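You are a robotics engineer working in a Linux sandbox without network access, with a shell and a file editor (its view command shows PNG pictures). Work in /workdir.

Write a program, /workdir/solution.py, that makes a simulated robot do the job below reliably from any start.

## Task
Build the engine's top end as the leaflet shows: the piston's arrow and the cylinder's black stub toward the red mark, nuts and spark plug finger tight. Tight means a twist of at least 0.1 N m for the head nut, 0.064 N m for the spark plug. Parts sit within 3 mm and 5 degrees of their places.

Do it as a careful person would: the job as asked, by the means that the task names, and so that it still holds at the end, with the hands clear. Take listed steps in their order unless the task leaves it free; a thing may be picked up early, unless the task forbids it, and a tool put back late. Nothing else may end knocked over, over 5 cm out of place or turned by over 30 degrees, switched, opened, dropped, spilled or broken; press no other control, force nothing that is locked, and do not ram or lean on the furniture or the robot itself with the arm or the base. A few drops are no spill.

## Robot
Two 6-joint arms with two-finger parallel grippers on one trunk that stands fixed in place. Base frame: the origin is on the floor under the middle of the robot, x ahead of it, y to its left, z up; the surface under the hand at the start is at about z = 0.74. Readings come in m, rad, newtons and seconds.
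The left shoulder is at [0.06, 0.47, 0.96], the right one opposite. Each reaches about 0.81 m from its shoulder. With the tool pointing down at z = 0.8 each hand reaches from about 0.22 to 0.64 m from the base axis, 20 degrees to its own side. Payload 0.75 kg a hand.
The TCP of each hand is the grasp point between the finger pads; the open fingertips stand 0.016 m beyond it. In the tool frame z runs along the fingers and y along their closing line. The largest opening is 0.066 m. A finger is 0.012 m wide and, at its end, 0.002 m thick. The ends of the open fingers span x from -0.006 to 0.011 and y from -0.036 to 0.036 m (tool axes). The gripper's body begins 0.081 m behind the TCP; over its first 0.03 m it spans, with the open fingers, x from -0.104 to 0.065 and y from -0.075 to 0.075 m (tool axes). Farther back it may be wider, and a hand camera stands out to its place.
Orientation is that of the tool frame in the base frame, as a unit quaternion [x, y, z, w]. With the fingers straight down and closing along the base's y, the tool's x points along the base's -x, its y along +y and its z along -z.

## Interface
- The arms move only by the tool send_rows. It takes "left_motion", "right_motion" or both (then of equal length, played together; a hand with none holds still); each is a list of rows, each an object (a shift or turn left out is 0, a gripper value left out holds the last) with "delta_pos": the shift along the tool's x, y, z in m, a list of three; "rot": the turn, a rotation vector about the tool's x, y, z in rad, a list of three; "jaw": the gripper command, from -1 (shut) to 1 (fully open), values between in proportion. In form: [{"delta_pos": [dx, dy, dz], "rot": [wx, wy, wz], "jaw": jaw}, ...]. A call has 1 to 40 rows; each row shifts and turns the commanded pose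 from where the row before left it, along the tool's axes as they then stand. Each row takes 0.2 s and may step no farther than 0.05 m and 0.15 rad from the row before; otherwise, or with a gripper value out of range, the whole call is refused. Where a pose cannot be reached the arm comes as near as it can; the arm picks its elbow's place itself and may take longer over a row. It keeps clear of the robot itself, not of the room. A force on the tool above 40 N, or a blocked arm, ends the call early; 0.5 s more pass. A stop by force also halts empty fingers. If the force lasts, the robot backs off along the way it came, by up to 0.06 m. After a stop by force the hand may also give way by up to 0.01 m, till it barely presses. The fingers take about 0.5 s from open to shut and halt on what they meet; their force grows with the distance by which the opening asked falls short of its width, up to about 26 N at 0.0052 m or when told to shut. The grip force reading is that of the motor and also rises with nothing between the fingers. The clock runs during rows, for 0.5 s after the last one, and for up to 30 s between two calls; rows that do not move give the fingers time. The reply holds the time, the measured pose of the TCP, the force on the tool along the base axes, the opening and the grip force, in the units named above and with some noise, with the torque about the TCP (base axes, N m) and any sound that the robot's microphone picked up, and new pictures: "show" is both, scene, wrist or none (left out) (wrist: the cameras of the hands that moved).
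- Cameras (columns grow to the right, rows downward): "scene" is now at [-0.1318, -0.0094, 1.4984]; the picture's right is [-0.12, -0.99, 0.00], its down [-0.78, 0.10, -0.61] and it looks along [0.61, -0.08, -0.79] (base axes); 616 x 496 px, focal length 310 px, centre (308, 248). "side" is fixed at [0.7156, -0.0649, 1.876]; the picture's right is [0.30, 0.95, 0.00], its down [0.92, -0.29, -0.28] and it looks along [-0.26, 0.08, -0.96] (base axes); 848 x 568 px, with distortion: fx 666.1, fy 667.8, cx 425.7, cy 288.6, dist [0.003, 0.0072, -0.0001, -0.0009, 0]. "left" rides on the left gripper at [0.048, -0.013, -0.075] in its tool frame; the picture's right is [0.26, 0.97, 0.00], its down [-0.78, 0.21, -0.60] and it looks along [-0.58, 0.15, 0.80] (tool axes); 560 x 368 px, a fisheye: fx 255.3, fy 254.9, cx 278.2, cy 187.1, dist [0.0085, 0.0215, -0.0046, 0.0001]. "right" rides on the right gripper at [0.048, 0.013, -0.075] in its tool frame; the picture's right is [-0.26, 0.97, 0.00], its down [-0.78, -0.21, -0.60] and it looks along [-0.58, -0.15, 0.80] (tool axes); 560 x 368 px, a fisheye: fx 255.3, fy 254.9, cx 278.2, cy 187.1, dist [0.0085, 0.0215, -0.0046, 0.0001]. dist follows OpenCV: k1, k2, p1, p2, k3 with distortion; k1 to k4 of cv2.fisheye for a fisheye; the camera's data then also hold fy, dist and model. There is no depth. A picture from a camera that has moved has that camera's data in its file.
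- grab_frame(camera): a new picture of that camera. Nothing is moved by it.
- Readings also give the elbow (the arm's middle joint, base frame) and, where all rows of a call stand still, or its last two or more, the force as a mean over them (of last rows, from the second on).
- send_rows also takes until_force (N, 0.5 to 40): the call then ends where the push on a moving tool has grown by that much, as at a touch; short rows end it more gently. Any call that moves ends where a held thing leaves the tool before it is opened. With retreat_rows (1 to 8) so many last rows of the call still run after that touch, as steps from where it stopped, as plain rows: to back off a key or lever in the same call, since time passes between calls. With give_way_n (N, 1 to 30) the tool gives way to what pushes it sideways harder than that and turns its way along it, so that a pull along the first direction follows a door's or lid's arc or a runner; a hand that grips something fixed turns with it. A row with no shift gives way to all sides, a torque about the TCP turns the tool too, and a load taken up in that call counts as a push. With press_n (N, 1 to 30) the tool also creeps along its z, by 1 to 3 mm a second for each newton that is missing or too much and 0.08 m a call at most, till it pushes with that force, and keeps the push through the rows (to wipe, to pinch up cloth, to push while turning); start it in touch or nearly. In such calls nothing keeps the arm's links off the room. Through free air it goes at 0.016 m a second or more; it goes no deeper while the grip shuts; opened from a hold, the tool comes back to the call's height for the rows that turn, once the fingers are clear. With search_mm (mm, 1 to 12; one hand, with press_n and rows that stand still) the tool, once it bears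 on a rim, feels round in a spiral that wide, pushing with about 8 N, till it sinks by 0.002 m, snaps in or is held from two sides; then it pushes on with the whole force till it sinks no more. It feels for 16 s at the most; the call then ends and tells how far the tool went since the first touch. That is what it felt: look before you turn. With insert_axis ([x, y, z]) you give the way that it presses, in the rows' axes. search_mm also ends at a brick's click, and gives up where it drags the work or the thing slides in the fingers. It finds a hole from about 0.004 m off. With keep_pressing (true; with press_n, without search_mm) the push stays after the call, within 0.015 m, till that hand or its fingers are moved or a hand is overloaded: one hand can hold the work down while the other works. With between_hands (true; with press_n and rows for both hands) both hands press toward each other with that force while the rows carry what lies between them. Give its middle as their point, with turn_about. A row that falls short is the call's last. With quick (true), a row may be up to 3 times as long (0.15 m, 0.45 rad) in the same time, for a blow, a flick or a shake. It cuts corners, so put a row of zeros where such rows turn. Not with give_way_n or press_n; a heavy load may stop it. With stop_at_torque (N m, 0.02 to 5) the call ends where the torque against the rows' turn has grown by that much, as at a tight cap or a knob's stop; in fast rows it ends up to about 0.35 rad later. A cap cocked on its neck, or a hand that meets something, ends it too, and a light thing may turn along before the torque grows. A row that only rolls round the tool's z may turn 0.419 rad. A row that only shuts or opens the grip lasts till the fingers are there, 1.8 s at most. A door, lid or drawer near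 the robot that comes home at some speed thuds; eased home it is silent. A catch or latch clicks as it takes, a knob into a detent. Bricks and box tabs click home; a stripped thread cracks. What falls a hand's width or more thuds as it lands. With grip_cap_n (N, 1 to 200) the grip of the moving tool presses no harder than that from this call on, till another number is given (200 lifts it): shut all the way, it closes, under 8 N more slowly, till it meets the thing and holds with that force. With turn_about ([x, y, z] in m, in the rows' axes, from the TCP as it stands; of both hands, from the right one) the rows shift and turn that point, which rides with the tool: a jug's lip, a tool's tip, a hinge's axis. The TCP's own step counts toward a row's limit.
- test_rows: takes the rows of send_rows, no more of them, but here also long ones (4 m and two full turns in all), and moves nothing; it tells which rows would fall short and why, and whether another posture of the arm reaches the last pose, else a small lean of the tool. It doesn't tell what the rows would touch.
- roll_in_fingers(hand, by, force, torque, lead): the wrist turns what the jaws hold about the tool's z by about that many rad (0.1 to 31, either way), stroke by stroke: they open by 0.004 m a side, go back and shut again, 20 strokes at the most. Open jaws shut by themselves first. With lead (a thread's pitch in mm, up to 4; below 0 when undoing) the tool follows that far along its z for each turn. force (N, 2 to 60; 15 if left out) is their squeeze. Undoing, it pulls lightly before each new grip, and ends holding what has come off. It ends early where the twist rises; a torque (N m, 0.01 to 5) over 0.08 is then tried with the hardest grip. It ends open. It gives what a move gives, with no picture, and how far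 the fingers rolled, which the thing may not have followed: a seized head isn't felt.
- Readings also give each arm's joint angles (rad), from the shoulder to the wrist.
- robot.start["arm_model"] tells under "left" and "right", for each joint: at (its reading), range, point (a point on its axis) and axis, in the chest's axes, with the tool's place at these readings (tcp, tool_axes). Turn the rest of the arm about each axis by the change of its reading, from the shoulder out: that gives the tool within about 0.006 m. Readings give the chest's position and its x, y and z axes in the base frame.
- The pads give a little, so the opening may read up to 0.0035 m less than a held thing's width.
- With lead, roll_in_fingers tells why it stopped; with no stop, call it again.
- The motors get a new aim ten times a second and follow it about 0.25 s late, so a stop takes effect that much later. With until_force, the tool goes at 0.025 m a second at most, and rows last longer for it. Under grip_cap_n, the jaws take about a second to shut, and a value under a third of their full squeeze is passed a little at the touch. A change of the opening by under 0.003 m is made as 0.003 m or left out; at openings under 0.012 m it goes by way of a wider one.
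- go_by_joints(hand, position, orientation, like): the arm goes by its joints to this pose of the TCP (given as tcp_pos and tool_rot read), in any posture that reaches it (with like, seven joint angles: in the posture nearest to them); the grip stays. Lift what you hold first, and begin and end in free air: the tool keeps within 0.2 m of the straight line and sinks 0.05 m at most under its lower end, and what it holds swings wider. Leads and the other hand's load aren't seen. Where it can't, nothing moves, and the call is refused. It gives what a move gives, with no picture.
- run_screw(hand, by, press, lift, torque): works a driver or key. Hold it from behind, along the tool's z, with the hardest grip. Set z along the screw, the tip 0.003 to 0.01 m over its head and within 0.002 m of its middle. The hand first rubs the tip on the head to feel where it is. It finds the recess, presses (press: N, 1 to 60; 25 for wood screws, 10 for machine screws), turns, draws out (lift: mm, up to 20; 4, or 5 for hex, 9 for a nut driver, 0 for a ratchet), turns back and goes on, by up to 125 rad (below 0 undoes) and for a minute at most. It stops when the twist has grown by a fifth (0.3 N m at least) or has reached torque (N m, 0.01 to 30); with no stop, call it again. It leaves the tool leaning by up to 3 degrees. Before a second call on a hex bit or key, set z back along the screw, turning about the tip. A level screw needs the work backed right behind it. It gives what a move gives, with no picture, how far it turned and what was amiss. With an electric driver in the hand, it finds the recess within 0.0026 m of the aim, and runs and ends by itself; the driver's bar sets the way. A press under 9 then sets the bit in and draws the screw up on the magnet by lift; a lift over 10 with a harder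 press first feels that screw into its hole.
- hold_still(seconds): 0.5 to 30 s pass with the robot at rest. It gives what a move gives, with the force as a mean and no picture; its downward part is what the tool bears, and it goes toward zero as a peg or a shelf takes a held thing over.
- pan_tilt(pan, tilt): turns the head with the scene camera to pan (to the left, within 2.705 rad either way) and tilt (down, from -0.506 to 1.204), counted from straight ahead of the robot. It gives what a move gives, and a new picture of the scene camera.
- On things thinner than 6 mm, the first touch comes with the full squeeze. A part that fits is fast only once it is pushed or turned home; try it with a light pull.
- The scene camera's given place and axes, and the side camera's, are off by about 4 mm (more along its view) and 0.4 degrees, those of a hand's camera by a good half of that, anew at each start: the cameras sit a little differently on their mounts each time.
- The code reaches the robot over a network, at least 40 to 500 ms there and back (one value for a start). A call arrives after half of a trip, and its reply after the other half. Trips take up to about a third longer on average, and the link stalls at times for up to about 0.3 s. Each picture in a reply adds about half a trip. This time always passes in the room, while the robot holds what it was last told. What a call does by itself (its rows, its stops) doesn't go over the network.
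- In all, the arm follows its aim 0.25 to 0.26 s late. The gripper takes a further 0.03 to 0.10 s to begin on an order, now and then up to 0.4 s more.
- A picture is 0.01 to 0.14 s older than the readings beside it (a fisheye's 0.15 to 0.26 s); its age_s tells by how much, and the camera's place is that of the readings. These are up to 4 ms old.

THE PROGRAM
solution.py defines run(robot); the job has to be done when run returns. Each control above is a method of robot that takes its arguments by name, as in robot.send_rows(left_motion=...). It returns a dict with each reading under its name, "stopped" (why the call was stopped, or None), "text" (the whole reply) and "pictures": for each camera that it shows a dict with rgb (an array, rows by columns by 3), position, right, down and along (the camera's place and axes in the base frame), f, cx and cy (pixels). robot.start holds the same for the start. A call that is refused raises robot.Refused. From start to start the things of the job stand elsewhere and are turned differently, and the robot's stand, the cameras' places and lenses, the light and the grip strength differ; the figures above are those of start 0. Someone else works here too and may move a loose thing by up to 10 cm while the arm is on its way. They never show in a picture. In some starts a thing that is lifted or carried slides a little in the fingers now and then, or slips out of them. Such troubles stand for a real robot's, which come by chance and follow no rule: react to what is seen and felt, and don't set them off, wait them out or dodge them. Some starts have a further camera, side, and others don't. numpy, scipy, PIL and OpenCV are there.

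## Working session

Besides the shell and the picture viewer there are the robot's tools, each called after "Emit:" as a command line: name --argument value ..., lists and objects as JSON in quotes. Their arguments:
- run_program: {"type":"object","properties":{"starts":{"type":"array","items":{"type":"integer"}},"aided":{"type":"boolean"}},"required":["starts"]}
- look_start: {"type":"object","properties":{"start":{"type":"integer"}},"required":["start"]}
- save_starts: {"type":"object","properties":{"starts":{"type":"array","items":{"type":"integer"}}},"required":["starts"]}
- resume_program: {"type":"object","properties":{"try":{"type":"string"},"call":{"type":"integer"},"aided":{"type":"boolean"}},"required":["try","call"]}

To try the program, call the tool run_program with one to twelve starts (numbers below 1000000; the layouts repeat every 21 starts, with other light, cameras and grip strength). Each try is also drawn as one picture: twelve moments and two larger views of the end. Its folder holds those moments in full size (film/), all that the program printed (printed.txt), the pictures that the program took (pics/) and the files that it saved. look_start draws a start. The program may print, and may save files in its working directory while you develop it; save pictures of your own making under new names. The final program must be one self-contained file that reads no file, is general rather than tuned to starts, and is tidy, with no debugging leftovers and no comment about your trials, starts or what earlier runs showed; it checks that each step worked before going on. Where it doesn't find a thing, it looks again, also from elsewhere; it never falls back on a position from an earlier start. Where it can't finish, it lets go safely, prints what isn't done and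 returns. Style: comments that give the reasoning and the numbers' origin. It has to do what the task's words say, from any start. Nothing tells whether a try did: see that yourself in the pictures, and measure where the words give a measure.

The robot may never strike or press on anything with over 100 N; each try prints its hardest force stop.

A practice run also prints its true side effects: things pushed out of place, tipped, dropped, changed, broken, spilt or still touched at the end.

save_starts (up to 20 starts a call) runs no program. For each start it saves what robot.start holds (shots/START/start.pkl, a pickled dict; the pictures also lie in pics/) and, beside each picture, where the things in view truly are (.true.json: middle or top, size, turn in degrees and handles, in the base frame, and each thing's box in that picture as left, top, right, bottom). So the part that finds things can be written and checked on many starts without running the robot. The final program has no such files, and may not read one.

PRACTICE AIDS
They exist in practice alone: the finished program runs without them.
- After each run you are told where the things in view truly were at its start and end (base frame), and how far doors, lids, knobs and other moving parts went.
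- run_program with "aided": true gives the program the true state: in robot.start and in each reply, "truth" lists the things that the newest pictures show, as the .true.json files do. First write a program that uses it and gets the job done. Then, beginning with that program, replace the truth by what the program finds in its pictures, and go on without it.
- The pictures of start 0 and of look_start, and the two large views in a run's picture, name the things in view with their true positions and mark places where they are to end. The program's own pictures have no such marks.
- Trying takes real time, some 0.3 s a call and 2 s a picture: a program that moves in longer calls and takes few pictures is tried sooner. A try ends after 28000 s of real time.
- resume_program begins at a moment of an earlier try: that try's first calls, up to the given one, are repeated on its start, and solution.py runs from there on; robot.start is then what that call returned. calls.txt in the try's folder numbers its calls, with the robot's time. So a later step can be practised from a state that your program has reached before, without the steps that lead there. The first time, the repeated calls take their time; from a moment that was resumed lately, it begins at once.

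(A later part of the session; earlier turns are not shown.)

```bash
cd /workdir; cat src/g_motion.py src/h_rig.py
```

```text
# ----------------------------------------------------------------------------------------------
# Moving an arm.  Its true joint angles are those read, plus a fixed offset, plus a sag that grows
# with the torque of gravity, plus a slop that changes as it travels.  Friction holds each joint
# until its command is ahead by a certain play, so the command leads on the side that it moves to.
# ----------------------------------------------------------------------------------------------

OFFSET = np.array([1.5, 1.5, 1.5, 2.5, 2.0, 3.0]) * DEG     # the tool is off by 2 to 6 degrees
SAG = np.array([0.0, 2.0, 5.0, 5.0, 5.0, 0.0]) * 1e-3       # rad per N m; mean and spread alike
SLOP = np.array([0.7, 0.9, 1.3, 2.5, 2.2, 3.0]) * 1e-3      # rad, what the other two leave over
SLOP_TRAVEL = 0.3                                           # rad of travel in which it is renewed
PLAY = np.array([2.0, 5.5, 6.5, 5.0, 4.0, 3.5]) * 1e-3      # rad to either side, and for the
PLAY_BY_LOAD = np.array([0, 1.7, 0, 0, 0, 0]) * 1e-3        # shoulder more for each N m it bears
STIFFNESS = np.array([150.0, 110, 250, 35, 60, 12])         # N m per rad, from the torque readings
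REST_LEAD = np.array([0, -0.008, 0, 0, 0, 0])               # the arm rests a little below its command
ROW_LIMITS = np.array([0.048, 0.145])                       # m and rad, just under the interface's
GENTLE = 0.08       # share of those limits at which the arm stops without overshooting
# Under this angle of the elbow, and with a load, the friction of shoulder and elbow reads as more
# than the 40 N that stop a move, if they turn opposite ways.
STRETCHED = 0.7
LINK = Shape().prism(box(76, 76), -30, 300, edges='').done()


class Trouble(Exception):
    """A step that didn't work; it may be tried anew."""


class Arm:
    def __init__(self, belief, side, start):
        self.belief, self.side = belief, side
        self.error = np.r_[np.zeros(6), SAG * 0.7, np.zeros(6)]
        belief.enrol(self, np.diag(np.r_[OFFSET, SAG + 1e-6, SLOP] ** 2))
        self.held, self.grasp, self.width = None, None, 0.0     # a part, its pose in the tool's frame
        self.q, self.way_out = None, None       # way_out: a pose to back off to, among guides
        self.read(start)
        self.halt()
        self.lens = View(start['pictures'][side])
        mount = inv(tool_pose(side, self.q)) @ self.lens.told
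        self.camera = Frame(belief, mount, doubt(2.5, 0.3), self)
        self.lens.blank(self.lens.covered([(hand_shape(66), inv(mount))], 12))

    def read(self, reply):
        """Takes in the readings.  The joints read in steps of 1.5 mrad but the TCP and the elbow
        to 0.1 mm, so all are fitted together."""
        side = self.side
        coarse = np.array(reply[side + '_joint angles'])[[0, 1, 3, 4, 5, 6]] * MIRROR[side]
        _, fore, tool = links(side, coarse)
        R = Rotation.from_quat(reply[side + '_tool_rot']).as_matrix()
        misses = np.r_[reply[side + '_tcp_pos'] - tool[:3, 3], turn_of(R @ tool[:3, :3].T),
                       reply[side + '_elbow'] - fore[:3, 3], np.zeros(6)]
        elbow = joint_slopes(side, coarse, fore[:3, 3])[:3] * (np.arange(6) < 2)
        slopes = np.vstack([joint_slopes(side, coarse), elbow, np.eye(6)])
        weights = 1 / np.repeat([0.1e-3, 0.8e-3, 0.1e-3, 0.55e-3], [3, 3, 3, 6])
        q = coarse + np.linalg.lstsq(slopes * weights[:, None], misses * weights, rcond=None)[0]
        if self.q is not None:
            self._renew_slop(np.exp(-norm(q - self.q) / SLOP_TRAVEL / 2))
        self.q, self.gravity = q, gravity_torques(side, q, self.weight)
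        self.opening = reply[side + '_grip_width']
        self.torque = np.array(reply[side + '_ft_torque'])
        self._pose = None

    def _renew_slop(self, kept):
        P, i = self.belief.P, np.arange(self.slot.stop - 6, self.slot.stop)
        P[i] *= kept
        P[:, i] *= kept
        P[i, i] += SLOP ** 2 * (1 - kept ** 2)
        self.error[12:] *= kept

    @property
    def bias(self):
        return self.error[:6] + self.error[6:12] * self.gravity + self.error[12:]

    @property
    def true_q(self):
        return self.q + self.bias

    @property
    def T(self):
        if self._pose is None:
            self._pose = tool_pose(self.side, self.true_q)
        return self._pose

    def slopes(self, size):
        own = adjoint(pose(R=self.T[:3, :3].T)) @ joint_slopes(self.side, self.true_q)
        J = np.zeros((6, size))
        J[:, self.slot] = np.c_[own, own * self.gravity, own]
        return J

    def absorb(self, change):
        self.error, self._pose = self.error + change, None

    @property
    def shape(self):
        return hand_shape(round(self.opening / MM, 1))

    def body(self, q=None):
        """The arm as shapes with their poses, to keep clear of and to look past."""
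        upper, fore, tool = links(self.side, self.true_q if q is None else q)
        return [(self.shape, tool), (LINK, fore), (LINK, upper)]

    @property
    def weight(self):
        return 0.0 if self.held is None else self.held.kind.weight

    def strain(self, q, weight=0.0):
        return strain(q - self.error[:6], weight)

    def halt(self):
        """Takes note that the command now lies where the arm is."""
        self.aim, self.meant, self.way = self.q.copy(), self.true_q, np.zeros(6)

    def anchor(self):
        """Rows are steps, and their small errors add up.  At rest in free air the command is no
        farther from the arm than friction allows; what seems to be more is put down to them."""
        middle, play = self.q + self.lead(self.q), 1.2 * self.play(self.q)
        self.aim = np.clip(self.aim, middle - play, middle + play)

    def play(self, q):
        return PLAY + PLAY_BY_LOAD * np.abs(gravity_torques(self.side, q, self.weight))

    def lead(self, q, force=np.zeros(3)):
        """By how much the command must lead to bear what is held, and to press with a force."""
        return REST_LEAD + joint_slopes(self.side, q)[:3].T @ (force + self.weight * Z) / STIFFNESS

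    def rows_to(self, aim, pace):
        """Rows that take the command to these joint angles, at a share of the top speed."""
        count = 1
        while True:
            poses = tool_pose(self.side, np.linspace(self.aim, aim, count + 1))
            steps = np.array([change_between(a, b) for a, b in zip(poses, poses[1:])])
            sizes = np.linalg.norm(steps.reshape(-1, 2, 3), axis=2) / ROW_LIMITS
            size = max(sizes.max(), np.abs(aim - self.aim).max() / count / 0.2) / pace
            if size <= 1:
                self.aim = aim
                return [{'delta_pos': s[:3].tolist(), 'rot': s[3:].tolist()} for s in steps]
            count = max(count + 1, int(count * size))

    def rows_along(self, path, pace, force=np.zeros(3)):
        """Rows that take the true joints along a path, pressing with a force (N, base axes).

        Where joints turn round, a row of its own takes up most of their play first, so that all
        set out together.  In a stretched arm, a joint that stands still is eased off.
        """
        rows = []
        for goal in path:
            idle = self.way * (min(goal[2], self.meant[2]) > STRETCHED)
            way = np.where(np.abs(goal - self.meant) > 0.2e-3, np.sign(goal - self.meant), idle)
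            play = self.play(goal)
            if (np.abs(way - self.way) * play).max() > 0.012:
                aim = self.meant + self.lead(self.meant, force) + (0.85 * way + 0.15 * self.way) * play
                rows += self.rows_to(aim - self.bias, max(pace, 2 * GENTLE))
            rows += self.rows_to(goal + self.lead(goal, force) + way * play - self.bias, pace)
            self.meant, self.way = goal, way
        return rows

# ----------------------------------------------------------------------------------------------
# The robot as a whole: moves that keep clear of all that is known, and looks that keep it known.
# ----------------------------------------------------------------------------------------------

STAND = Shape().prism(box(600, 1400, at=(-115, 0)), 0, 838, edges='')      # the robot's own table
for _y in (-470, 470):
    STAND.prism(ring(190, 12, (60, _y)), 838, 990, edges='')
STAND.done()
FAR = 0.03                  # clearances beyond this aren't told apart
FIT_FLOOR = doubt(0.15, 0.15)       # what the shapes' own errors leave of any fit
LYING_DOUBT = doubt(8, 8)           # of a loose part, before it has been measured
RANDOM = np.random.default_rng(0)


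def jaw_value(opening):
    return float(np.clip(2 * opening / FULL_OPENING - 1, -1, 1))


def cheapest(costs, count):
    return np.argsort(costs)[:min(np.isfinite(costs).sum(), count)]


def clearance(side, q, opening, obstacles, load=None, limit=FAR):
    """For each of many postures: the least gap between the arm, with the points `load` of what it
    holds (in the tool's frame), and the table or the obstacles."""
    _, fore, tool = links(side, q)
    load = np.zeros((0, 3)) if load is None else load
    hand = HAND_BALLS[:, :3] + np.multiply.outer(opening / 2, np.outer(HAND_BALLS[:, 4], Y))
    points = np.concatenate([carry(tool, hand), carry(tool, load),
                             carry(fore, np.outer([0.05, 0.12, 0.19, 0.25], Z))], 1)
    radii = np.r_[HAND_BALLS[:, 3], np.zeros(len(load)), [0.04] * 4]
    gaps = np.minimum(points[..., 2] - TABLE - radii, limit)
    low, high = points.min(1) - limit - 0.04, points.max(1) + limit + 0.04
    for shape, T in obstacles:
        corners = carry(T, shape.corners)
        k = np.flatnonzero(((high > corners.min(0)) & (low < corners.max(0))).all(1))
        local, grown = carry(inv(T), points[k]), (radii + limit)[:, None]
        i, j = np.nonzero(((local > shape.low - grown) & (local < shape.high + grown)).all(2))
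        for few in (radii[j] < 0.008, radii[j] >= 0.008):
            a, b = i[few], j[few]
            if len(a):
                gap = shape.distance(local[a, b], limit + radii[b].max()) - radii[b]
                gaps[k[a], b] = np.minimum(gaps[k[a], b], gap)
    return gaps.min(1)


class Rig:
    def __init__(self, robot):
        self.robot, self.belief = robot, Belief()
        self.left, self.right = self.arms = [Arm(self.belief, s, robot.start) for s in SHOULDER]
        self.engine, *self.boards, self.leaflet = self.fixtures = [
            Thing(self.belief, shape) for shape in (ENGINE, PIN_BOARD, PLUG_BOARD, LEAFLET)]
        self.parts = [Thing(self.belief, kind.shape, kind) for kind in PARTS]
        self.room = [(STAND, np.eye(4))]

    @property
    def things(self):
        return [thing for thing in self.fixtures + self.parts if thing.trust]

    @property
    def loose(self):
        return [part for part in self.parts if part.trust and part.parent is None]

    def part(self, kind):
        return next(part for part in self.parts if part.kind is kind)

    def other(self, arm):
        return self.left if arm is self.right else self.right

    # -- Talking to the robot --------------------------------------------------------------------

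    def send(self, rows, **options):
        """Plays rows, given for each arm, and tells whether they ran to their end.  A stop takes
        the command back to where the arm is."""
        longest = max(map(len, rows.values()))
        for first in range(0, longest, 40):
            motions = {arm.side + '_motion': (r + [{}] * (longest - len(r)))[first:first + 40]
                       for arm, r in rows.items()}
            self.reply = self.robot.send_rows(**motions, **options)
            for arm in self.arms:
                arm.read(self.reply)
            if self.reply['stopped']:
                break
        # No push that is asked for bends a joint by 0.15 rad; that arm has given up on the way.
        halted = [arm for arm in rows if self.reply['stopped'] or np.abs(arm.aim - arm.q).max() > 0.15]
        for arm in halted:
            arm.halt()
        for arm in self.arms:
            if arm.held is not None and arm.opening < arm.width - 0.005:
                part, arm.held = arm.held, None
                part.set(part.T, LYING_DOUBT)
                part.trust = 0
                raise Trouble('the %s has slipped out' % part.kind.name)
        return not halted

    def jaw(self, arm, opening, squeeze=200):
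        self.send({arm: [{'jaw': jaw_value(opening)}]}, grip_cap_n=squeeze)

    def line(self, arm, goal):
        """Joint angles along the straight line to a pose, from where the tool is meant to be."""
        start = tool_pose(arm.side, arm.meant)
        change = change_between(start, goal)
        count = int(max(norm(change[:3]), norm(change[3:]) * 0.15) / 0.0075) + 1
        path = [joints_for(arm.side, between(start, goal, k / count)) for k in range(count + 1)]
        if np.abs(np.diff(path, axis=0)).max() > 0.6 or path[-1][2] < KINK + 0.1:
            raise Trouble('the line is out of reach')
        return path[1:]

    def slide(self, arm, goal, force=np.zeros(3), pace=GENTLE):
        for _ in range(2):      # the joints' friction alone may pass for the force that stops a move
            if self.send({arm: arm.rows_along(self.line(arm, goal), pace, force) + [{}]}):
                return

    def relax(self, arm):
        """Sets the command where the arm is, so that it won't spring when the fingers open."""
        arm.meant, arm.way = arm.true_q, np.zeros(6)
        self.send({arm: arm.rows_to(arm.q + arm.lead(arm.q), 2 * GENTLE)})

    def settle(self, arm, goal, toward, within=0.6 * MM, point=TIP, tries=6):
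        """Brings a point of the tool to its goal in free air, ready to go on `toward` a direction.

        Each try is a run-up of 6 mm along that direction, so the joints' play is always taken up
        alike; what is left of the miss then tells how far the command is from where it was thought.
        """
        *path, back = self.line(arm, shifted(goal, -0.006 * toward))
        q = joints_for(arm.side, goal)
        beyond = back - np.where(q > back, 1, -1) * (0.003 + 0.3 * arm.play(q))
        rows = arm.rows_along(path, 2 * GENTLE) if path else []
        for gain in [1.0] + [0.7] * (tries - 1):
            rows += arm.rows_along([beyond, back], 2 * GENTLE) + arm.rows_along([q], GENTLE)
            ended = self.send({arm: rows + [{}] * 2})
            rows, miss = [], carry(goal, point) - carry(arm.T, point)
            if not ended:
                continue
            if norm(miss - 0.6 * toward * (miss @ toward)) < within:
                return True
            # A turn of under half a degree does no harm and isn't worth upsetting the wrist for.
            twist = turn_of(goal[:3, :3] @ arm.T[:3, :3].T)
            twist -= unit(twist) * min(norm(twist), 0.008)
            step = np.linalg.solve(joint_slopes(arm.side, q, carry(arm.T, point)), np.r_[miss, twist])
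            arm.aim = arm.aim - np.clip(gain * step, -0.03, 0.03)
        return False

    # -- Finding a way ---------------------------------------------------------------------------

    def obstacles(self, arm, but=(), other_arm=True):
        found = [(t.shape, t.T) for t in self.things if t not in but and t is not arm.held]
        return found + self.room + (self.other(arm).body() if other_arm else [])

    def gaps(self, arm, q, opening=None):
        load = None if arm.held is None else carry(arm.held.local, arm.held.kind.skin)
        return clearance(arm.side, q, arm.opening if opening is None else opening,
                         self.obstacles(arm), load)

    def waypoints(self, arm, ends, extra):
        """Postures drawn back and raised from both ends of a way, and random ones about those."""
        lifts = [(back, up) for back in (0, 0.05, 0.11) for up in (0, 0.05, 0.12)][1:]
        nodes = [joints_for(arm.side, shifted(tool_pose(arm.side, q), up * Z) @ pose(-back * Z))
                 for q in ends for back, up in lifts]
        nodes += [q + lift * np.array([0, -1, bend, 0, 1 - bend, 0])
                  for q in ends for lift in (0.12, 0.3, 0.55) for bend in (0.0, 1.0)]
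        nodes = np.array(nodes + [self.home(arm)])
        a, b = nodes[RANDOM.integers(len(nodes), size=(2, extra))]
        nodes = np.vstack([nodes, a + (b - a) * RANDOM.random((extra, 6)) ** 2
                           + RANDOM.normal(0, 0.12, (extra, 6))])
        nodes = nodes[arm.strain(nodes) < min(arm.strain(ends).max(), 3) + 2.5]
        return nodes[self.gaps(arm, nodes) > 0.01]

    def route(self, arm, goal):
        """The shortest clear way by the joints.  It keeps 25 mm clear, or less if it must; near its
        ends the gap need only grow as the way goes on."""
        ends = np.array([arm.true_q, goal])
        end_gaps, end_places = self.gaps(arm, ends), tool_pose(arm.side, ends)[:, :3, 3]
        for margin, extra in ((0.025, 40), (0.016, 120), (0.01, 250)):
            nodes = np.vstack([ends, self.waypoints(arm, ends, extra)])
            lengths = np.linalg.norm((nodes[:, None] - nodes) * [0.5, 0.5, 0.4, 0.15, 0.2, 0.1], axis=2)
            costs, checked = lengths + 0.03, set()
            if arm.weight > 1:
                shoulder, elbow = (np.subtract.outer(nodes[:, k], nodes[:, k]) for k in (1, 2))
                costs += (shoulder * elbow < -1e-9) & (np.minimum.outer(nodes[:, 2], nodes[:, 2]) < STRETCHED)
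            while len(checked) < 3 * extra:
                before = dijkstra(costs, indices=1, return_predecessors=True)[1]
                if before[0] < 0:
                    break
                way = [0]
                while way[-1] != 1:
                    way.append(before[way[-1]])
                new = [edge for edge in zip(way, way[1:]) if edge not in checked]
                if not new:
                    return nodes[way[1:]]
                for a, b in new:
                    checked.add((a, b))
                    q = np.linspace(nodes[a], nodes[b], int(lengths[a, b] / 0.012) + 2)
                    gone = np.linalg.norm(tool_pose(arm.side, q)[:, None, :3, 3] - end_places, axis=2)
                    needed = np.minimum((end_gaps - 0.001 + 8 * margin * gone).min(1), margin)
                    if (self.gaps(arm, q) < needed).any():
                        costs[a, b] = costs[b, a] = np.inf
                        break
            note('route fails at', margin, arm.side, ends, end_gaps)  #D
        raise Trouble('no clear way for the %s arm' % arm.side)

    def travel(self, arm, goal):
        """Goes to joint angles; a still row at each corner keeps the arm from cutting it."""
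        for pace in (1.0 if arm.held is None else 0.7, 0.4, 0.3):
            rows = [row for q in self.route(arm, goal) for row in arm.rows_along([q], pace) + [{}]]
            if self.send({arm: rows}):
                return arm.anchor()
        raise Trouble("the %s arm is stopped on its way" % arm.side)

    def home(self, arm):
        """Above its own side of the table, where the arm hides little from the head's camera."""
        y = SHOULDER[arm.side][1]
        return joints_for(arm.side, pose((0.36, 0.9 * y, 1.02), ry(-0.3) @ DOWN))

    # -- Looking ---------------------------------------------------------------------------------

    def shoot(self, *arms):
        """Pictures from these hands; a still row lets the arms come to rest first."""
        self.send({arm: [{}] for arm in arms}, show='wrist')
        views = [View(self.reply['pictures'][arm.side]) for arm in arms]
        for arm, view in zip(arms, views):
            view.camera = arm.camera
            if arm.held is None and arm.opening > 0.03:
                self.track(view, arm, 0.55)
        return views

    def arrange(self, view, but=()):
        """Tells a picture where its camera is now believed to be, and what may hide things in it."""
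        view.T, view.covers = view.camera.T, []
        bodies = [(t.shape, t.T) for t in self.things if t not in but]
        bodies += [body for arm in self.arms for body in arm.body()[(arm in but):]]
        for shape, T in bodies:
            if shape is not LINK or view.camera.parent is None:
                view.covers.append((shape, inv(view.T) @ T))

    def measure(self, view, frame):
        """Fits a frame's shape to a picture, about where it is believed to be; changes nothing."""
        self.arrange(view, [frame])
        shape = frame.shape
        M, J = self.belief.relative(view.camera, frame)
        cov = J @ self.belief.P @ J.T + FIT_FLOOR
        i = view.edges(shape, M)[0]
        if len(i) < 12:
            return Fit(M, cov, 0.0, len(i))
        view.keep_covers_near(carry(M, shape.middle), shape.radius + 0.02)
        changes = RANDOM.multivariate_normal(np.zeros(6), cov, 40)
        guesses = [nudged(M, change) for change in changes]
        points = shape.point[i[::len(i) // 12]]
        moves = np.array([view.pixel(carry(T, points)) for T in guesses]) - view.pixel(carry(M, points))
        slide, warp = moves.mean(1).std(0).max(), (moves - moves.mean(1, keepdims=True)).std()
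        starts = [M]
        if slide > 1.3 or warp > 1.3:
            guesses = [M] + guesses[:int(2 * warp ** 2)]
            starts += [T for _, T in view.scan(shape, guesses, min(int(3 * slide + 2), 70))[:3]]
        fits = [view.fit(shape, T, cov, M, 2.3) for T in starts]
        for fit in fits:
            change = change_between(M, fit.T)
            fit.surprise = float(np.sqrt(change @ np.linalg.solve(cov, change)))
        return max(fits, key=lambda fit: fit.score - 0.004 * fit.surprise ** 2)

    def accept(self, view, frame, fit):
        M, J = self.belief.relative(view.camera, frame)
        self.belief.update(J, J @ self.belief.P @ J.T + FIT_FLOOR, change_between(M, fit.T), fit.cov)

    def track(self, view, frame, least=0.4):
        """Measures a frame and takes that in, if the shape fits and is where it could be."""
        fit = self.measure(view, frame)
        fit.good = fit.count >= 12 and fit.score > least and fit.surprise < 5.5
        if fit.good:
            self.accept(view, frame, fit)
        return fit

    def vantage(self, arm, points, distance, slope, unlike=(), avoid=()):
        """The cost and the joint angles of the best look at these points with the hand's camera:
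        from about this slope, not along the rays `unlike`, and clear of the bodies `avoid` too."""
        middle, mount = points.mean(0), arm.camera.local
        radial = heading(middle - SHOULDER[arm.side])
        R = np.array([rz(radial + a * DEG) @ ry(-p * DEG) @ DOWN
                      for a in range(-135, 136, 15) for p in range(-30, 61, 10)])
        reach = np.repeat([1.0, 1.25, 1.6], len(R))
        R = np.tile(R, (3, 1, 1))
        rays = R @ unit(TIP - 0.004 * X - mount[:3, 3])         # between the fingertips
        eyes = middle - rays * distance * reach[:, None]
        q = joints_for(arm.side, pose(eyes - R @ mount[:3, 3], R))
        cost = arm.strain(q) + 3 * (reach - 1) + 2 * (np.arcsin(-rays[:, 2]) - slope) ** 2
        cost += 0.15 * np.linalg.norm(q - arm.true_q, axis=1)
        for direction in unlike:
            cost += 16 * np.maximum(rays @ direction - 0.5, 0) ** 2
        order = cheapest(cost, 500)
        order = order[self.gaps(arm, q[order]) > 0.018]
        order = order[clearance(arm.side, q[order], arm.opening, avoid) > 0.025][:50]
        if not len(order):
            return np.inf, None
        blocking = [(shape, inv(T)) for shape, T in self.obstacles(arm) + list(avoid)[:1]]
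        for k in order:
            hidden = np.any([shape.hides(carry(back, eyes[k]), carry(back, points), -0.5 * MM)
                             for shape, back in blocking], axis=0)
            cost[k] += 6 * hidden.mean()
        best = order[np.argmin(cost[order])]
        return cost[best], q[best]
```

```bash
cd /workdir; cat src/m_handle.py
```

```text
# ----------------------------------------------------------------------------------------------
# Handling: choosing a grip, taking, putting down and handing over.  A grip is named by its number
# in the part's kind, and each way of doing something has a cost, infinite if it can't be done.
# ----------------------------------------------------------------------------------------------

APPROACH = pose(-np.outer([0, 0.012, 0.028, 0.05], Z))      # a grip, and the hand's way to it
# How well a part's place in the fingers is known, in the tool's axes at the fingertips.  The pads
# centre and align it; if it slides, it shifts along them and swings about their closing line.
GRIP_DOUBT = doubt(np.array([0.9, 0.4, 0.9]), np.array([1.0, 1.2, 1.0]))
SLIDE_DOUBT = doubt(np.array([4, 0.4, 4]), np.array([2, 12, 2]))
SPIN_DOUBT = doubt(0, np.array([1, 1, 12]))        # the head may turn about the round boss it is held by
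RELEASE = 0.005         # the fingers open by so much to let go
PAD_GIVE = 0.8 * MM     # by so much the opening reads less than the width of what is held
GASKET_FACE = np.array([(x, y, SHEET) for x in range(-35, 36, 5) for y in range(-25, 26, 5)
                        if np.hypot(x, y) > 21 and np.hypot(abs(x) - 26, abs(y) - 20.5) > 6]) * MM


def posture_costs(arm, poses, opening, obstacles, load=None, needed=-2 * MM, weight=0.0):
    """The cost of each row of tool poses (many rows, a few poses each); infinite if one of them is
    out of reach or too near to something.  As a last resort a finger may brush by."""
    q = joints_for(arm.side, poses)
    costs = arm.strain(q, weight).max(1)
    costs[np.abs(np.diff(q, axis=1)).max((1, 2), initial=0) > 0.9] = np.inf
    opening = np.broadcast_to(opening, len(poses))
    for k in range(poses.shape[1]):
        ok = np.flatnonzero(np.isfinite(costs))
        if len(ok):
            gap = clearance(arm.side, q[ok, k], opening[ok], obstacles, load, 0.008)
            costs[ok] += np.where(gap < needed, np.inf, (1 - gap / 0.008) ** 2 + np.maximum(1 - gap / 0.0015, 0) ** 2)
    return costs


def resting(shape, spot, turns):
    """Poses of a shape that lies on the table with its middle over a spot."""
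    poses = pose(spot, turns) @ pose(-shape.middle * [1, 1, 0])
    poses[:, :2, 3] += spot[:2] - carry(poses, shape.middle[None])[:, 0, :2]
    return shifted(poses, np.outer(TABLE - carry(poses, shape.corners)[..., 2].min(1), Z))


class Plan:
    """To take a part with an arm and a grip, and to put it down at `place`, if there is one."""

    def __init__(self, cost=np.inf, arm=None, grip=None, place=None):
        self.cost, self.arm, self.grip, self.place = cost, arm, grip, place

    def __lt__(self, other):
        return self.cost < other.cost


class Handler(Finder):
    def pick_costs(self, arm, part, T, grips=slice(None), obstacles=None):
        """Of taking a part that lies at T with each of these grips."""
        if obstacles is None:
            obstacles = self.obstacles(arm, [part], other_arm=False)
        kind = part.kind
        tool = T @ kind.grips[grips]
        poses = np.concatenate([tool[:, None] @ APPROACH, shifted(tool, 0.025 * Z)[:, None]], 1)
        costs = posture_costs(arm, poses, kind.openings[grips], obstacles + [(kind.walls, T)], weight=kind.weight)
        ok = np.isfinite(costs)
        costs[ok] += 0.5 * posture_costs(arm, poses[ok, :1], kind.widths[grips][ok], obstacles)
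        return costs + kind.costs[grips]

    def reach_for(self, arm, part, k):
        """Brings the open fingers round a part, looking at it anew on the way in, and shuts them."""
        kind, grip = part.kind, part.kind.grips[k]
        self.jaw(arm, kind.openings[k])
        self.travel(arm, joints_for(arm.side, part.T @ grip @ APPROACH[-1]))
        toward, arm.way_out = (part.T @ grip)[:3, 2], part.T @ grip @ APPROACH[-1]
        for back, within in ((0.04, 4 * MM), (0.016, 1 * MM)):
            self.settle(arm, part.T @ grip @ pose(-back * Z), toward, within, tries=3)
            if not self.track(*self.shoot(arm), part, 0.36).good and part.parent is None:
                part.trust = 1
                raise Trouble("the %s isn't where it was" % kind.name)
        if norm(change_between(part.T @ grip @ pose(-back * Z), arm.T)[:2]) > 2 * MM:
            self.settle(arm, part.T @ grip @ pose(-back * Z), toward, 1 * MM, tries=3)
        if kind.costs[k] < PINCH:
            self.settle(arm, part.T @ grip, toward, 0.9 * MM, tries=3)
        else:
            self.settle(arm, part.T @ grip @ pose(-0.006 * Z), toward, 0.9 * MM, tries=3)
            self.slide(arm, part.T @ grip @ pose(0.001 * Z), 3 * toward)
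        off = mmdeg(change_between(part.T @ grip, arm.T))  #D
        self.jaw(arm, 0, kind.squeeze)
        self.send({arm: [{}] * 2})
        note('grip', kind.name, arm.side, grip_name(grip), 'width', arm.opening, 'off', off, mmdeg(change_between(part.T @ grip, arm.T)), truth_off(self, part))  #D
        if not -0.0045 < arm.opening - kind.widths[k] < 0.003:
            self.jaw(arm, kind.openings[k])
            raise Trouble('the fingers missed the %s' % kind.name)
        pad = pose(TIP)
        off = change_between(grip @ pad, inv(part.T) @ arm.T @ pad) * [1, 0, 1, 0, 1, 0]
        arm.held, arm.grasp, arm.width = part, pad @ inv(nudged(grip @ pad, off)), kind.widths[k]
        part.set(arm.grasp, doubt_at(GRIP_DOUBT, pose(-TIP) @ arm.grasp), arm)

    def take(self, arm, part, k):
        """Lifts a part straight up, and off the studs if it is on them; a stretched arm lifts a
        heavy one by its shoulder alone."""
        self.park(self.other(arm))
        over_studs = TABLE + (STUD_TOP + 8) * MM - carry(part.T, part.shape.corners)[:, 2].min()
        rise = max(0.02, over_studs * self.over_engine(part))
        self.reach_for(arm, part, k)
        if arm.q[2] < STRETCHED and arm.weight > 1 and rise == 0.02:
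            arm.way_out = None
            return self.send({arm: arm.rows_along([arm.meant - np.eye(6)[1] * 0.07], 2 * GENTLE)})
        lifted = shifted(arm.T, rise * Z)
        arm.way_out = shifted(lifted, 0.012 * Z) @ pose(-0.025 * Z)
        self.slide(arm, lifted, pace=2 * GENTLE)
        self.back_off(arm)

    def back_off(self, arm):
        goal, arm.way_out = arm.way_out, None
        if goal is not None:
            self.slide(arm, goal, pace=2.5 * GENTLE)

    def let_go(self, arm, T, cov, parent=None):
        """Opens the fingers on a part that now has the pose T, and backs away from it."""
        part, arm.held = arm.held, None
        self.relax(arm)
        self.jaw(arm, arm.width + RELEASE, part.kind.squeeze)
        part.set(T, cov, parent)
        arm.way_out = arm.T @ APPROACH[-1]
        self.back_off(arm)

    def check_hold(self, arm, views):
        """Finds the held part in the fingers anew: as it was gripped, unless it has clearly slid."""
        part, narrowest = arm.held, arm.held.kind.widths.min()
        if part.kind is NUT and narrowest < arm.width and arm.opening + PAD_GIVE < (arm.width + narrowest) / 2:
            # Held over its corners, the hexagon has rolled onto its flats.
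            arm.grasp, arm.width = arm.grasp @ pose(R=rz(30 * DEG)), narrowest

        def suppose(cov, order):
            part.set(arm.grasp, cov, arm)
            for view in order:
                self.track(view, part, 0.33)

        def support(guess):
            """How well one and the same pose fits all pictures; glare may mislead in one."""
            with self.belief.supposing():
                suppose(*guess)
                fits = [self.measure(view, part) for view in views]
                shift = norm(carry(part.local @ inv(arm.grasp), TIP) - TIP)
            score = np.average([fit.score for fit in fits], weights=[min(fit.count, 60) + 1 for fit in fits])
            return score * (shift < min(0.45 * arm.width, 0.01))       # any farther, and it would be out

        firm, *loose = (doubt_at(cov, pose(-TIP) @ arm.grasp) for cov in (GRIP_DOUBT, SLIDE_DOUBT))
        if part.kind is HEAD and arm.width == narrowest:
            loose.append(firm + SPIN_DOUBT)
        guesses = [(firm, views)] + [(cov, order) for cov in loose for order in (views, views[::-1])[:len(views)]]
        DEV['quiet'] = True  #D
        scores = np.array([support(guess) for guess in guesses])
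        DEV['quiet'] = False  #D
        slid = scores.max() > max(scores[0] + 0.12, 0.45)
        suppose(*guesses[scores.argmax() * slid])
        note('  hold', scores, 'SLID' * int(slid), mmdeg(change_between(arm.grasp, part.local)))  #D
        if slid:
            arm.grasp = part.local

    def hand_over(self, part, goal_costs):
        """From the left hand to the right, in the air before the engine; each holds one end."""
        left, right, kind = self.left, self.right, part.kind
        self.check_hold(left, self.shoot(left))
        places = np.array([pose((x, y, z), rz(a * DEG)) for x in (0.3, 0.36) for y in (-0.04, 0.04)
                           for z in (0.91, 0.98) for a in (-115, -90, -65, 65, 90, 115)])
        tools = places @ inv(part.local)
        room = self.obstacles(left, other_arm=False)
        costs = posture_costs(left, tools[:, None], left.opening, room, carry(part.local, kind.skin), 0.007)
        costs += 60 * (FAR - clearance('left', joints_for('left', tools), left.opening, room))
        wanted, plan = cheapest(goal_costs, 200), Plan()
        for k in cheapest(costs, 8):
            obstacles = room + left.body(joints_for('left', tools[k]))
            total = costs[k] + goal_costs[wanted] + self.pick_costs(right, part, places[k], wanted, obstacles)
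            plan = min(plan, Plan(total.min(), right, wanted[total.argmin()], tools[k]))
        note('hand over', plan.cost)  #D
        if np.isinf(plan.cost):
            self.put_away(left)
            raise Trouble('no way to hand over the %s' % kind.name)
        self.park(right)
        self.travel(left, joints_for('left', plan.place))
        self.check_hold(left, self.shoot(left))
        self.reach_for(right, part, plan.grip)
        left.held, left.way_out, right.way_out = None, left.T @ pose(-0.06 * Z), None
        self.jaw(left, FULL_OPENING)
        self.back_off(left)

    def free_spots(self, part, arms, shunned=None):
        """Places on the bare table to put a part down on, the best first."""
        radius = np.hypot(*(part.shape.corners - part.shape.middle)[:, :2].T).max()
        radius = part.shape.radius if part.kind is PLUG else radius
        spots = np.array([(x, y, TABLE) for x in np.arange(self.bounds[0, 0] + max(radius, 0.04), 0.62, 0.02)
                          for y in np.arange(-0.5, self.bounds[1, 1] - radius, 0.02)])
        gaps = np.min([shape.distance(carry(inv(T), spots + 0.004 * Z), 0.12)
                       for shape, T in self.obstacles(self.right, [part], other_arm=False)], axis=0) - radius
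        if shunned is not None:
            gaps = np.minimum(gaps, np.linalg.norm(spots - shunned.middle, axis=1) - 0.13)
        reach = [np.linalg.norm(spots[:, :2] - SHOULDER[a.side][:2], axis=1) for a in arms]
        costs = sum((np.abs(r - 0.42) / 0.15) ** 2 for r in reach) - np.minimum(gaps, 0.05) / 0.025
        chosen = []
        for k in np.argsort(costs):
            if gaps[k] > 0.003 and len(chosen) < 8 and all(norm(spots[k] - s) > 0.035 for s in chosen):
                chosen.append(spots[k])
        return chosen

    def ledges(self, gasket):
        """Free places where the fingers can get past a gasket's edges: on a pair of blocks, or
        jutting out over the edge of a board."""
        places = [pose(np.r_[GASKET_REST, BOARD + 12] * MM)]
        places += [pose(R=rz(a * DEG)) @ pose(np.array([half - 8, y, BOARD]) * MM)
                   for a, half in ((0, 115), (90, 105), (180, 115), (270, 105)) for y in range(-70, 71, 35)]
        places = np.array([board.T @ T for board in self.boards if board.trust for T in places])
        face = carry(places, GASKET_FACE * [1.2, 1.2, 1]).reshape(-1, 3)
        gaps = np.min([t.shape.distance(carry(inv(t.T), face), 0.004) for t in self.things
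                       if t is not gasket and t not in self.boards], axis=0)
        gaps = np.min([gaps] + [4 * b.shape.distance(carry(inv(b.T), face), 0.004) for b in self.boards], axis=0)
        return np.vstack(places[gaps.reshape(len(places), -1).min(1) > 0.003, None] @ gasket.kind.turns)

    def places(self, part, arms, shunned):
        """Groups of poses that a loose part may be moved to, the best first."""
        if part.kind in GASKETS:
            return [self.ledges(part)]
        # The plug can't stand.  What lies on its side may have to be turned round first, and what
        # stands on its head is righted by way of its side.
        up = part.T[:3, 2]
        lies = [] if part.kind is PLUG else [np.eye(3)]
        if up[2] < -0.7:
            lies = rx(np.pi / 2) @ spun(45, 180 if part.kind is PISTON else 45)
        elif up[2] < 0.7:
            lies += [swing(up, unit(up * [1, 1, 0])) @ part.T[:3, :3]]
        turns = np.vstack([spun(15) @ R for R in lies])
        return [resting(part.shape, spot, turns) for spot in self.free_spots(part, arms, shunned)]

    def relay(self, arm, part, costs, taker, goal_costs, shunned=None):
        """The best plan to move a part so that the hand `taker` can then take it as the goal asks."""
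        plan, few, wanted = Plan(), cheapest(costs, 100), cheapest(goal_costs, 100)
        for rank, group in enumerate(self.places(part, (arm, taker), shunned) if len(few) else ()):
            if plan.cost < 2.5 + 0.6 * rank:
                break
            for T in group:
                after = (self.pick_costs(taker, part, T, wanted) + goal_costs[wanted]).min() + 0.2 * rank
                if after + costs.min() < plan.cost:
                    total = after + costs[few] + self.pick_costs(arm, part, T, few)
                    plan = min(plan, Plan(total.min(), arm, few[total.argmin()], T))
        return plan

    def put(self, arm, T):
        """Sets the held part down."""
        part = arm.held
        self.travel(arm, joints_for(arm.side, shifted(T, 0.035 * Z) @ inv(part.local)))
        self.check_hold(arm, self.shoot(arm))
        self.settle(arm, shifted(T, 0.016 * Z) @ inv(part.local), -Z, 2 * MM, tries=3)
        self.slide(arm, shifted(T, -0.003 * Z) @ inv(part.local))
        note('put at', mmdeg(change_between(T, part.T)))  #D
        self.let_go(arm, T, doubt(np.array([3, 3, 1]), np.array([1, 1, 4])))

    def put_away(self, arm, anywhere=False):
        """Puts the held part down where it can be taken again; it stays in the hand if there is
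        no such place."""
        part = arm.held
        if part.kind in GASKETS and not anywhere:
            places = self.ledges(part)
        else:
            turns = np.vstack(part.kind.rests[:, None, :3, :3] @ part.kind.turns[:6, :3, :3])
            turns = np.vstack([turns, spun(6)]) if part.kind is not PLUG else turns
            places = np.vstack([resting(part.shape, spot, turns) for spot in self.free_spots(part, [arm])[:4]])
        tools = (places @ inv(part.local))[:, None]
        costs = posture_costs(arm, np.concatenate([tools @ APPROACH, shifted(tools, 0.035 * Z)], 1), arm.width + RELEASE,
                              self.obstacles(arm, other_arm=False)) + 3 * (1 - places[:, 2, 2])
        if np.isfinite(costs.min()):
            self.park(self.other(arm))
            self.put(arm, places[costs.argmin()])

    def plan(self, part, taker, goal_costs, enough):
        """How to get a part toward the hand `taker`: at once, or by way of the table or the other hand."""
        kind, helper = part.kind, self.other(taker)
        costs = {arm: self.pick_costs(arm, part, part.T) for arm in self.arms}
        direct = costs[taker] + goal_costs
        plan = Plan(direct.min(), taker, direct.argmin())
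        if kind in GASKETS:
            if plan.cost > 12:
                # To be handed over, it is held by one end, with the hand leaning 43 degrees out.
                at, lean = kind.grips[:, 0, :] @ np.r_[TIP, 1], -kind.grips[:, 0, 2]
                ends = costs[helper] + np.where((at * lean > 0) & (np.abs(at) > 0.6 * np.abs(at).max()),
                                                8 * (np.abs(lean) - 0.68) ** 2, 100)
                plan = min(plan, Plan(ends.min(), helper, ends.argmin()))
            if plan.cost > PINCH:
                # It is moved to a ledge first, if need be to one that only the helper reaches.
                moved = min(self.relay(taker, part, costs[taker], taker, goal_costs),
                            self.relay(helper, part, costs[helper], taker, goal_costs),
                            self.relay(helper, part, costs[helper] + 8, helper, kind.costs))
                plan = moved if moved.cost < plan.cost + PINCH else plan
        elif plan.cost > enough:
            moved = min(self.relay(arm, part, costs[arm], taker, goal_costs) for arm in self.arms)
            for arm in self.arms:
                # What can only be taken badly may have to be brought near first, for a better grip.
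                if 3 < costs[arm].min() < min(plan, moved).cost - goal_costs.min() - 6:
                    moved = min(moved, self.relay(arm, part, costs[arm] + goal_costs.min() + 4, arm, kind.costs))
            plan = moved if moved.cost + 1 < plan.cost else plan
        note('plan', kind.name, 'direct', direct.min(), goal_costs.min(), [round(float(c.min()), 1) for c in costs.values()], '->', plan.cost, plan.arm and plan.arm.side, plan.place is not None and (plan.place[:3, 3], round(heading(plan.place[:3, 0]) / DEG)), truth_off(self, part))  #D
        return plan

    def make_room(self, part, taker, goal_costs):
        """Moves a loose neighbour that is in the way of every grip; tells whether there was one."""
        for other in sorted(self.loose, key=lambda other: norm(other.middle - part.middle)):
            if other is not part and other.kind not in GASKETS and norm(other.middle - part.middle) < 0.16:
                other.trust = 0
                helps = np.isfinite(self.plan(part, taker, goal_costs, 10).cost)
                other.trust = 1
                if helps:
                    self.locate(other)
                    plan = min(self.relay(arm, other, self.pick_costs(arm, other, other.T), self.right,
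                                          other.kind.costs, shunned=part) for arm in self.arms)
                    if np.isfinite(plan.cost):
                        self.take(plan.arm, other, plan.grip)
                        self.put(plan.arm, plan.place)
                        return True
        return False

    def fetch(self, part, taker, goal_costs):
        """Gets a part into the hand `taker` with a grip that suits the goal."""
        if np.isinf(goal_costs).all():
            raise Trouble('no grip brings the %s to its place' % part.kind.name)
        for arm in self.arms:
            if arm.held is part and part.kind in GASKETS and arm is self.left:
                return self.hand_over(part, goal_costs)
            if arm.held is not None:
                self.put_away(arm)
            if arm.held is not None:
                raise Trouble('no place to put the %s down' % arm.held.kind.name)
        enough = goal_costs.min() + 3
        for _ in range(5):
            if part.parent is None:
                self.locate(part)
            plan = self.plan(part, taker, goal_costs, enough)
            if np.isinf(plan.cost):
                if self.make_room(part, taker, goal_costs):
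                    continue
                raise Trouble('no grip on the %s' % part.kind.name)
            self.take(plan.arm, part, plan.grip)
            if plan.place is None:
                return plan.arm is taker or self.hand_over(part, goal_costs)
            self.put(plan.arm, plan.place)
            enough = plan.cost + 3
        raise Trouble('the %s never lies right' % part.kind.name)
```

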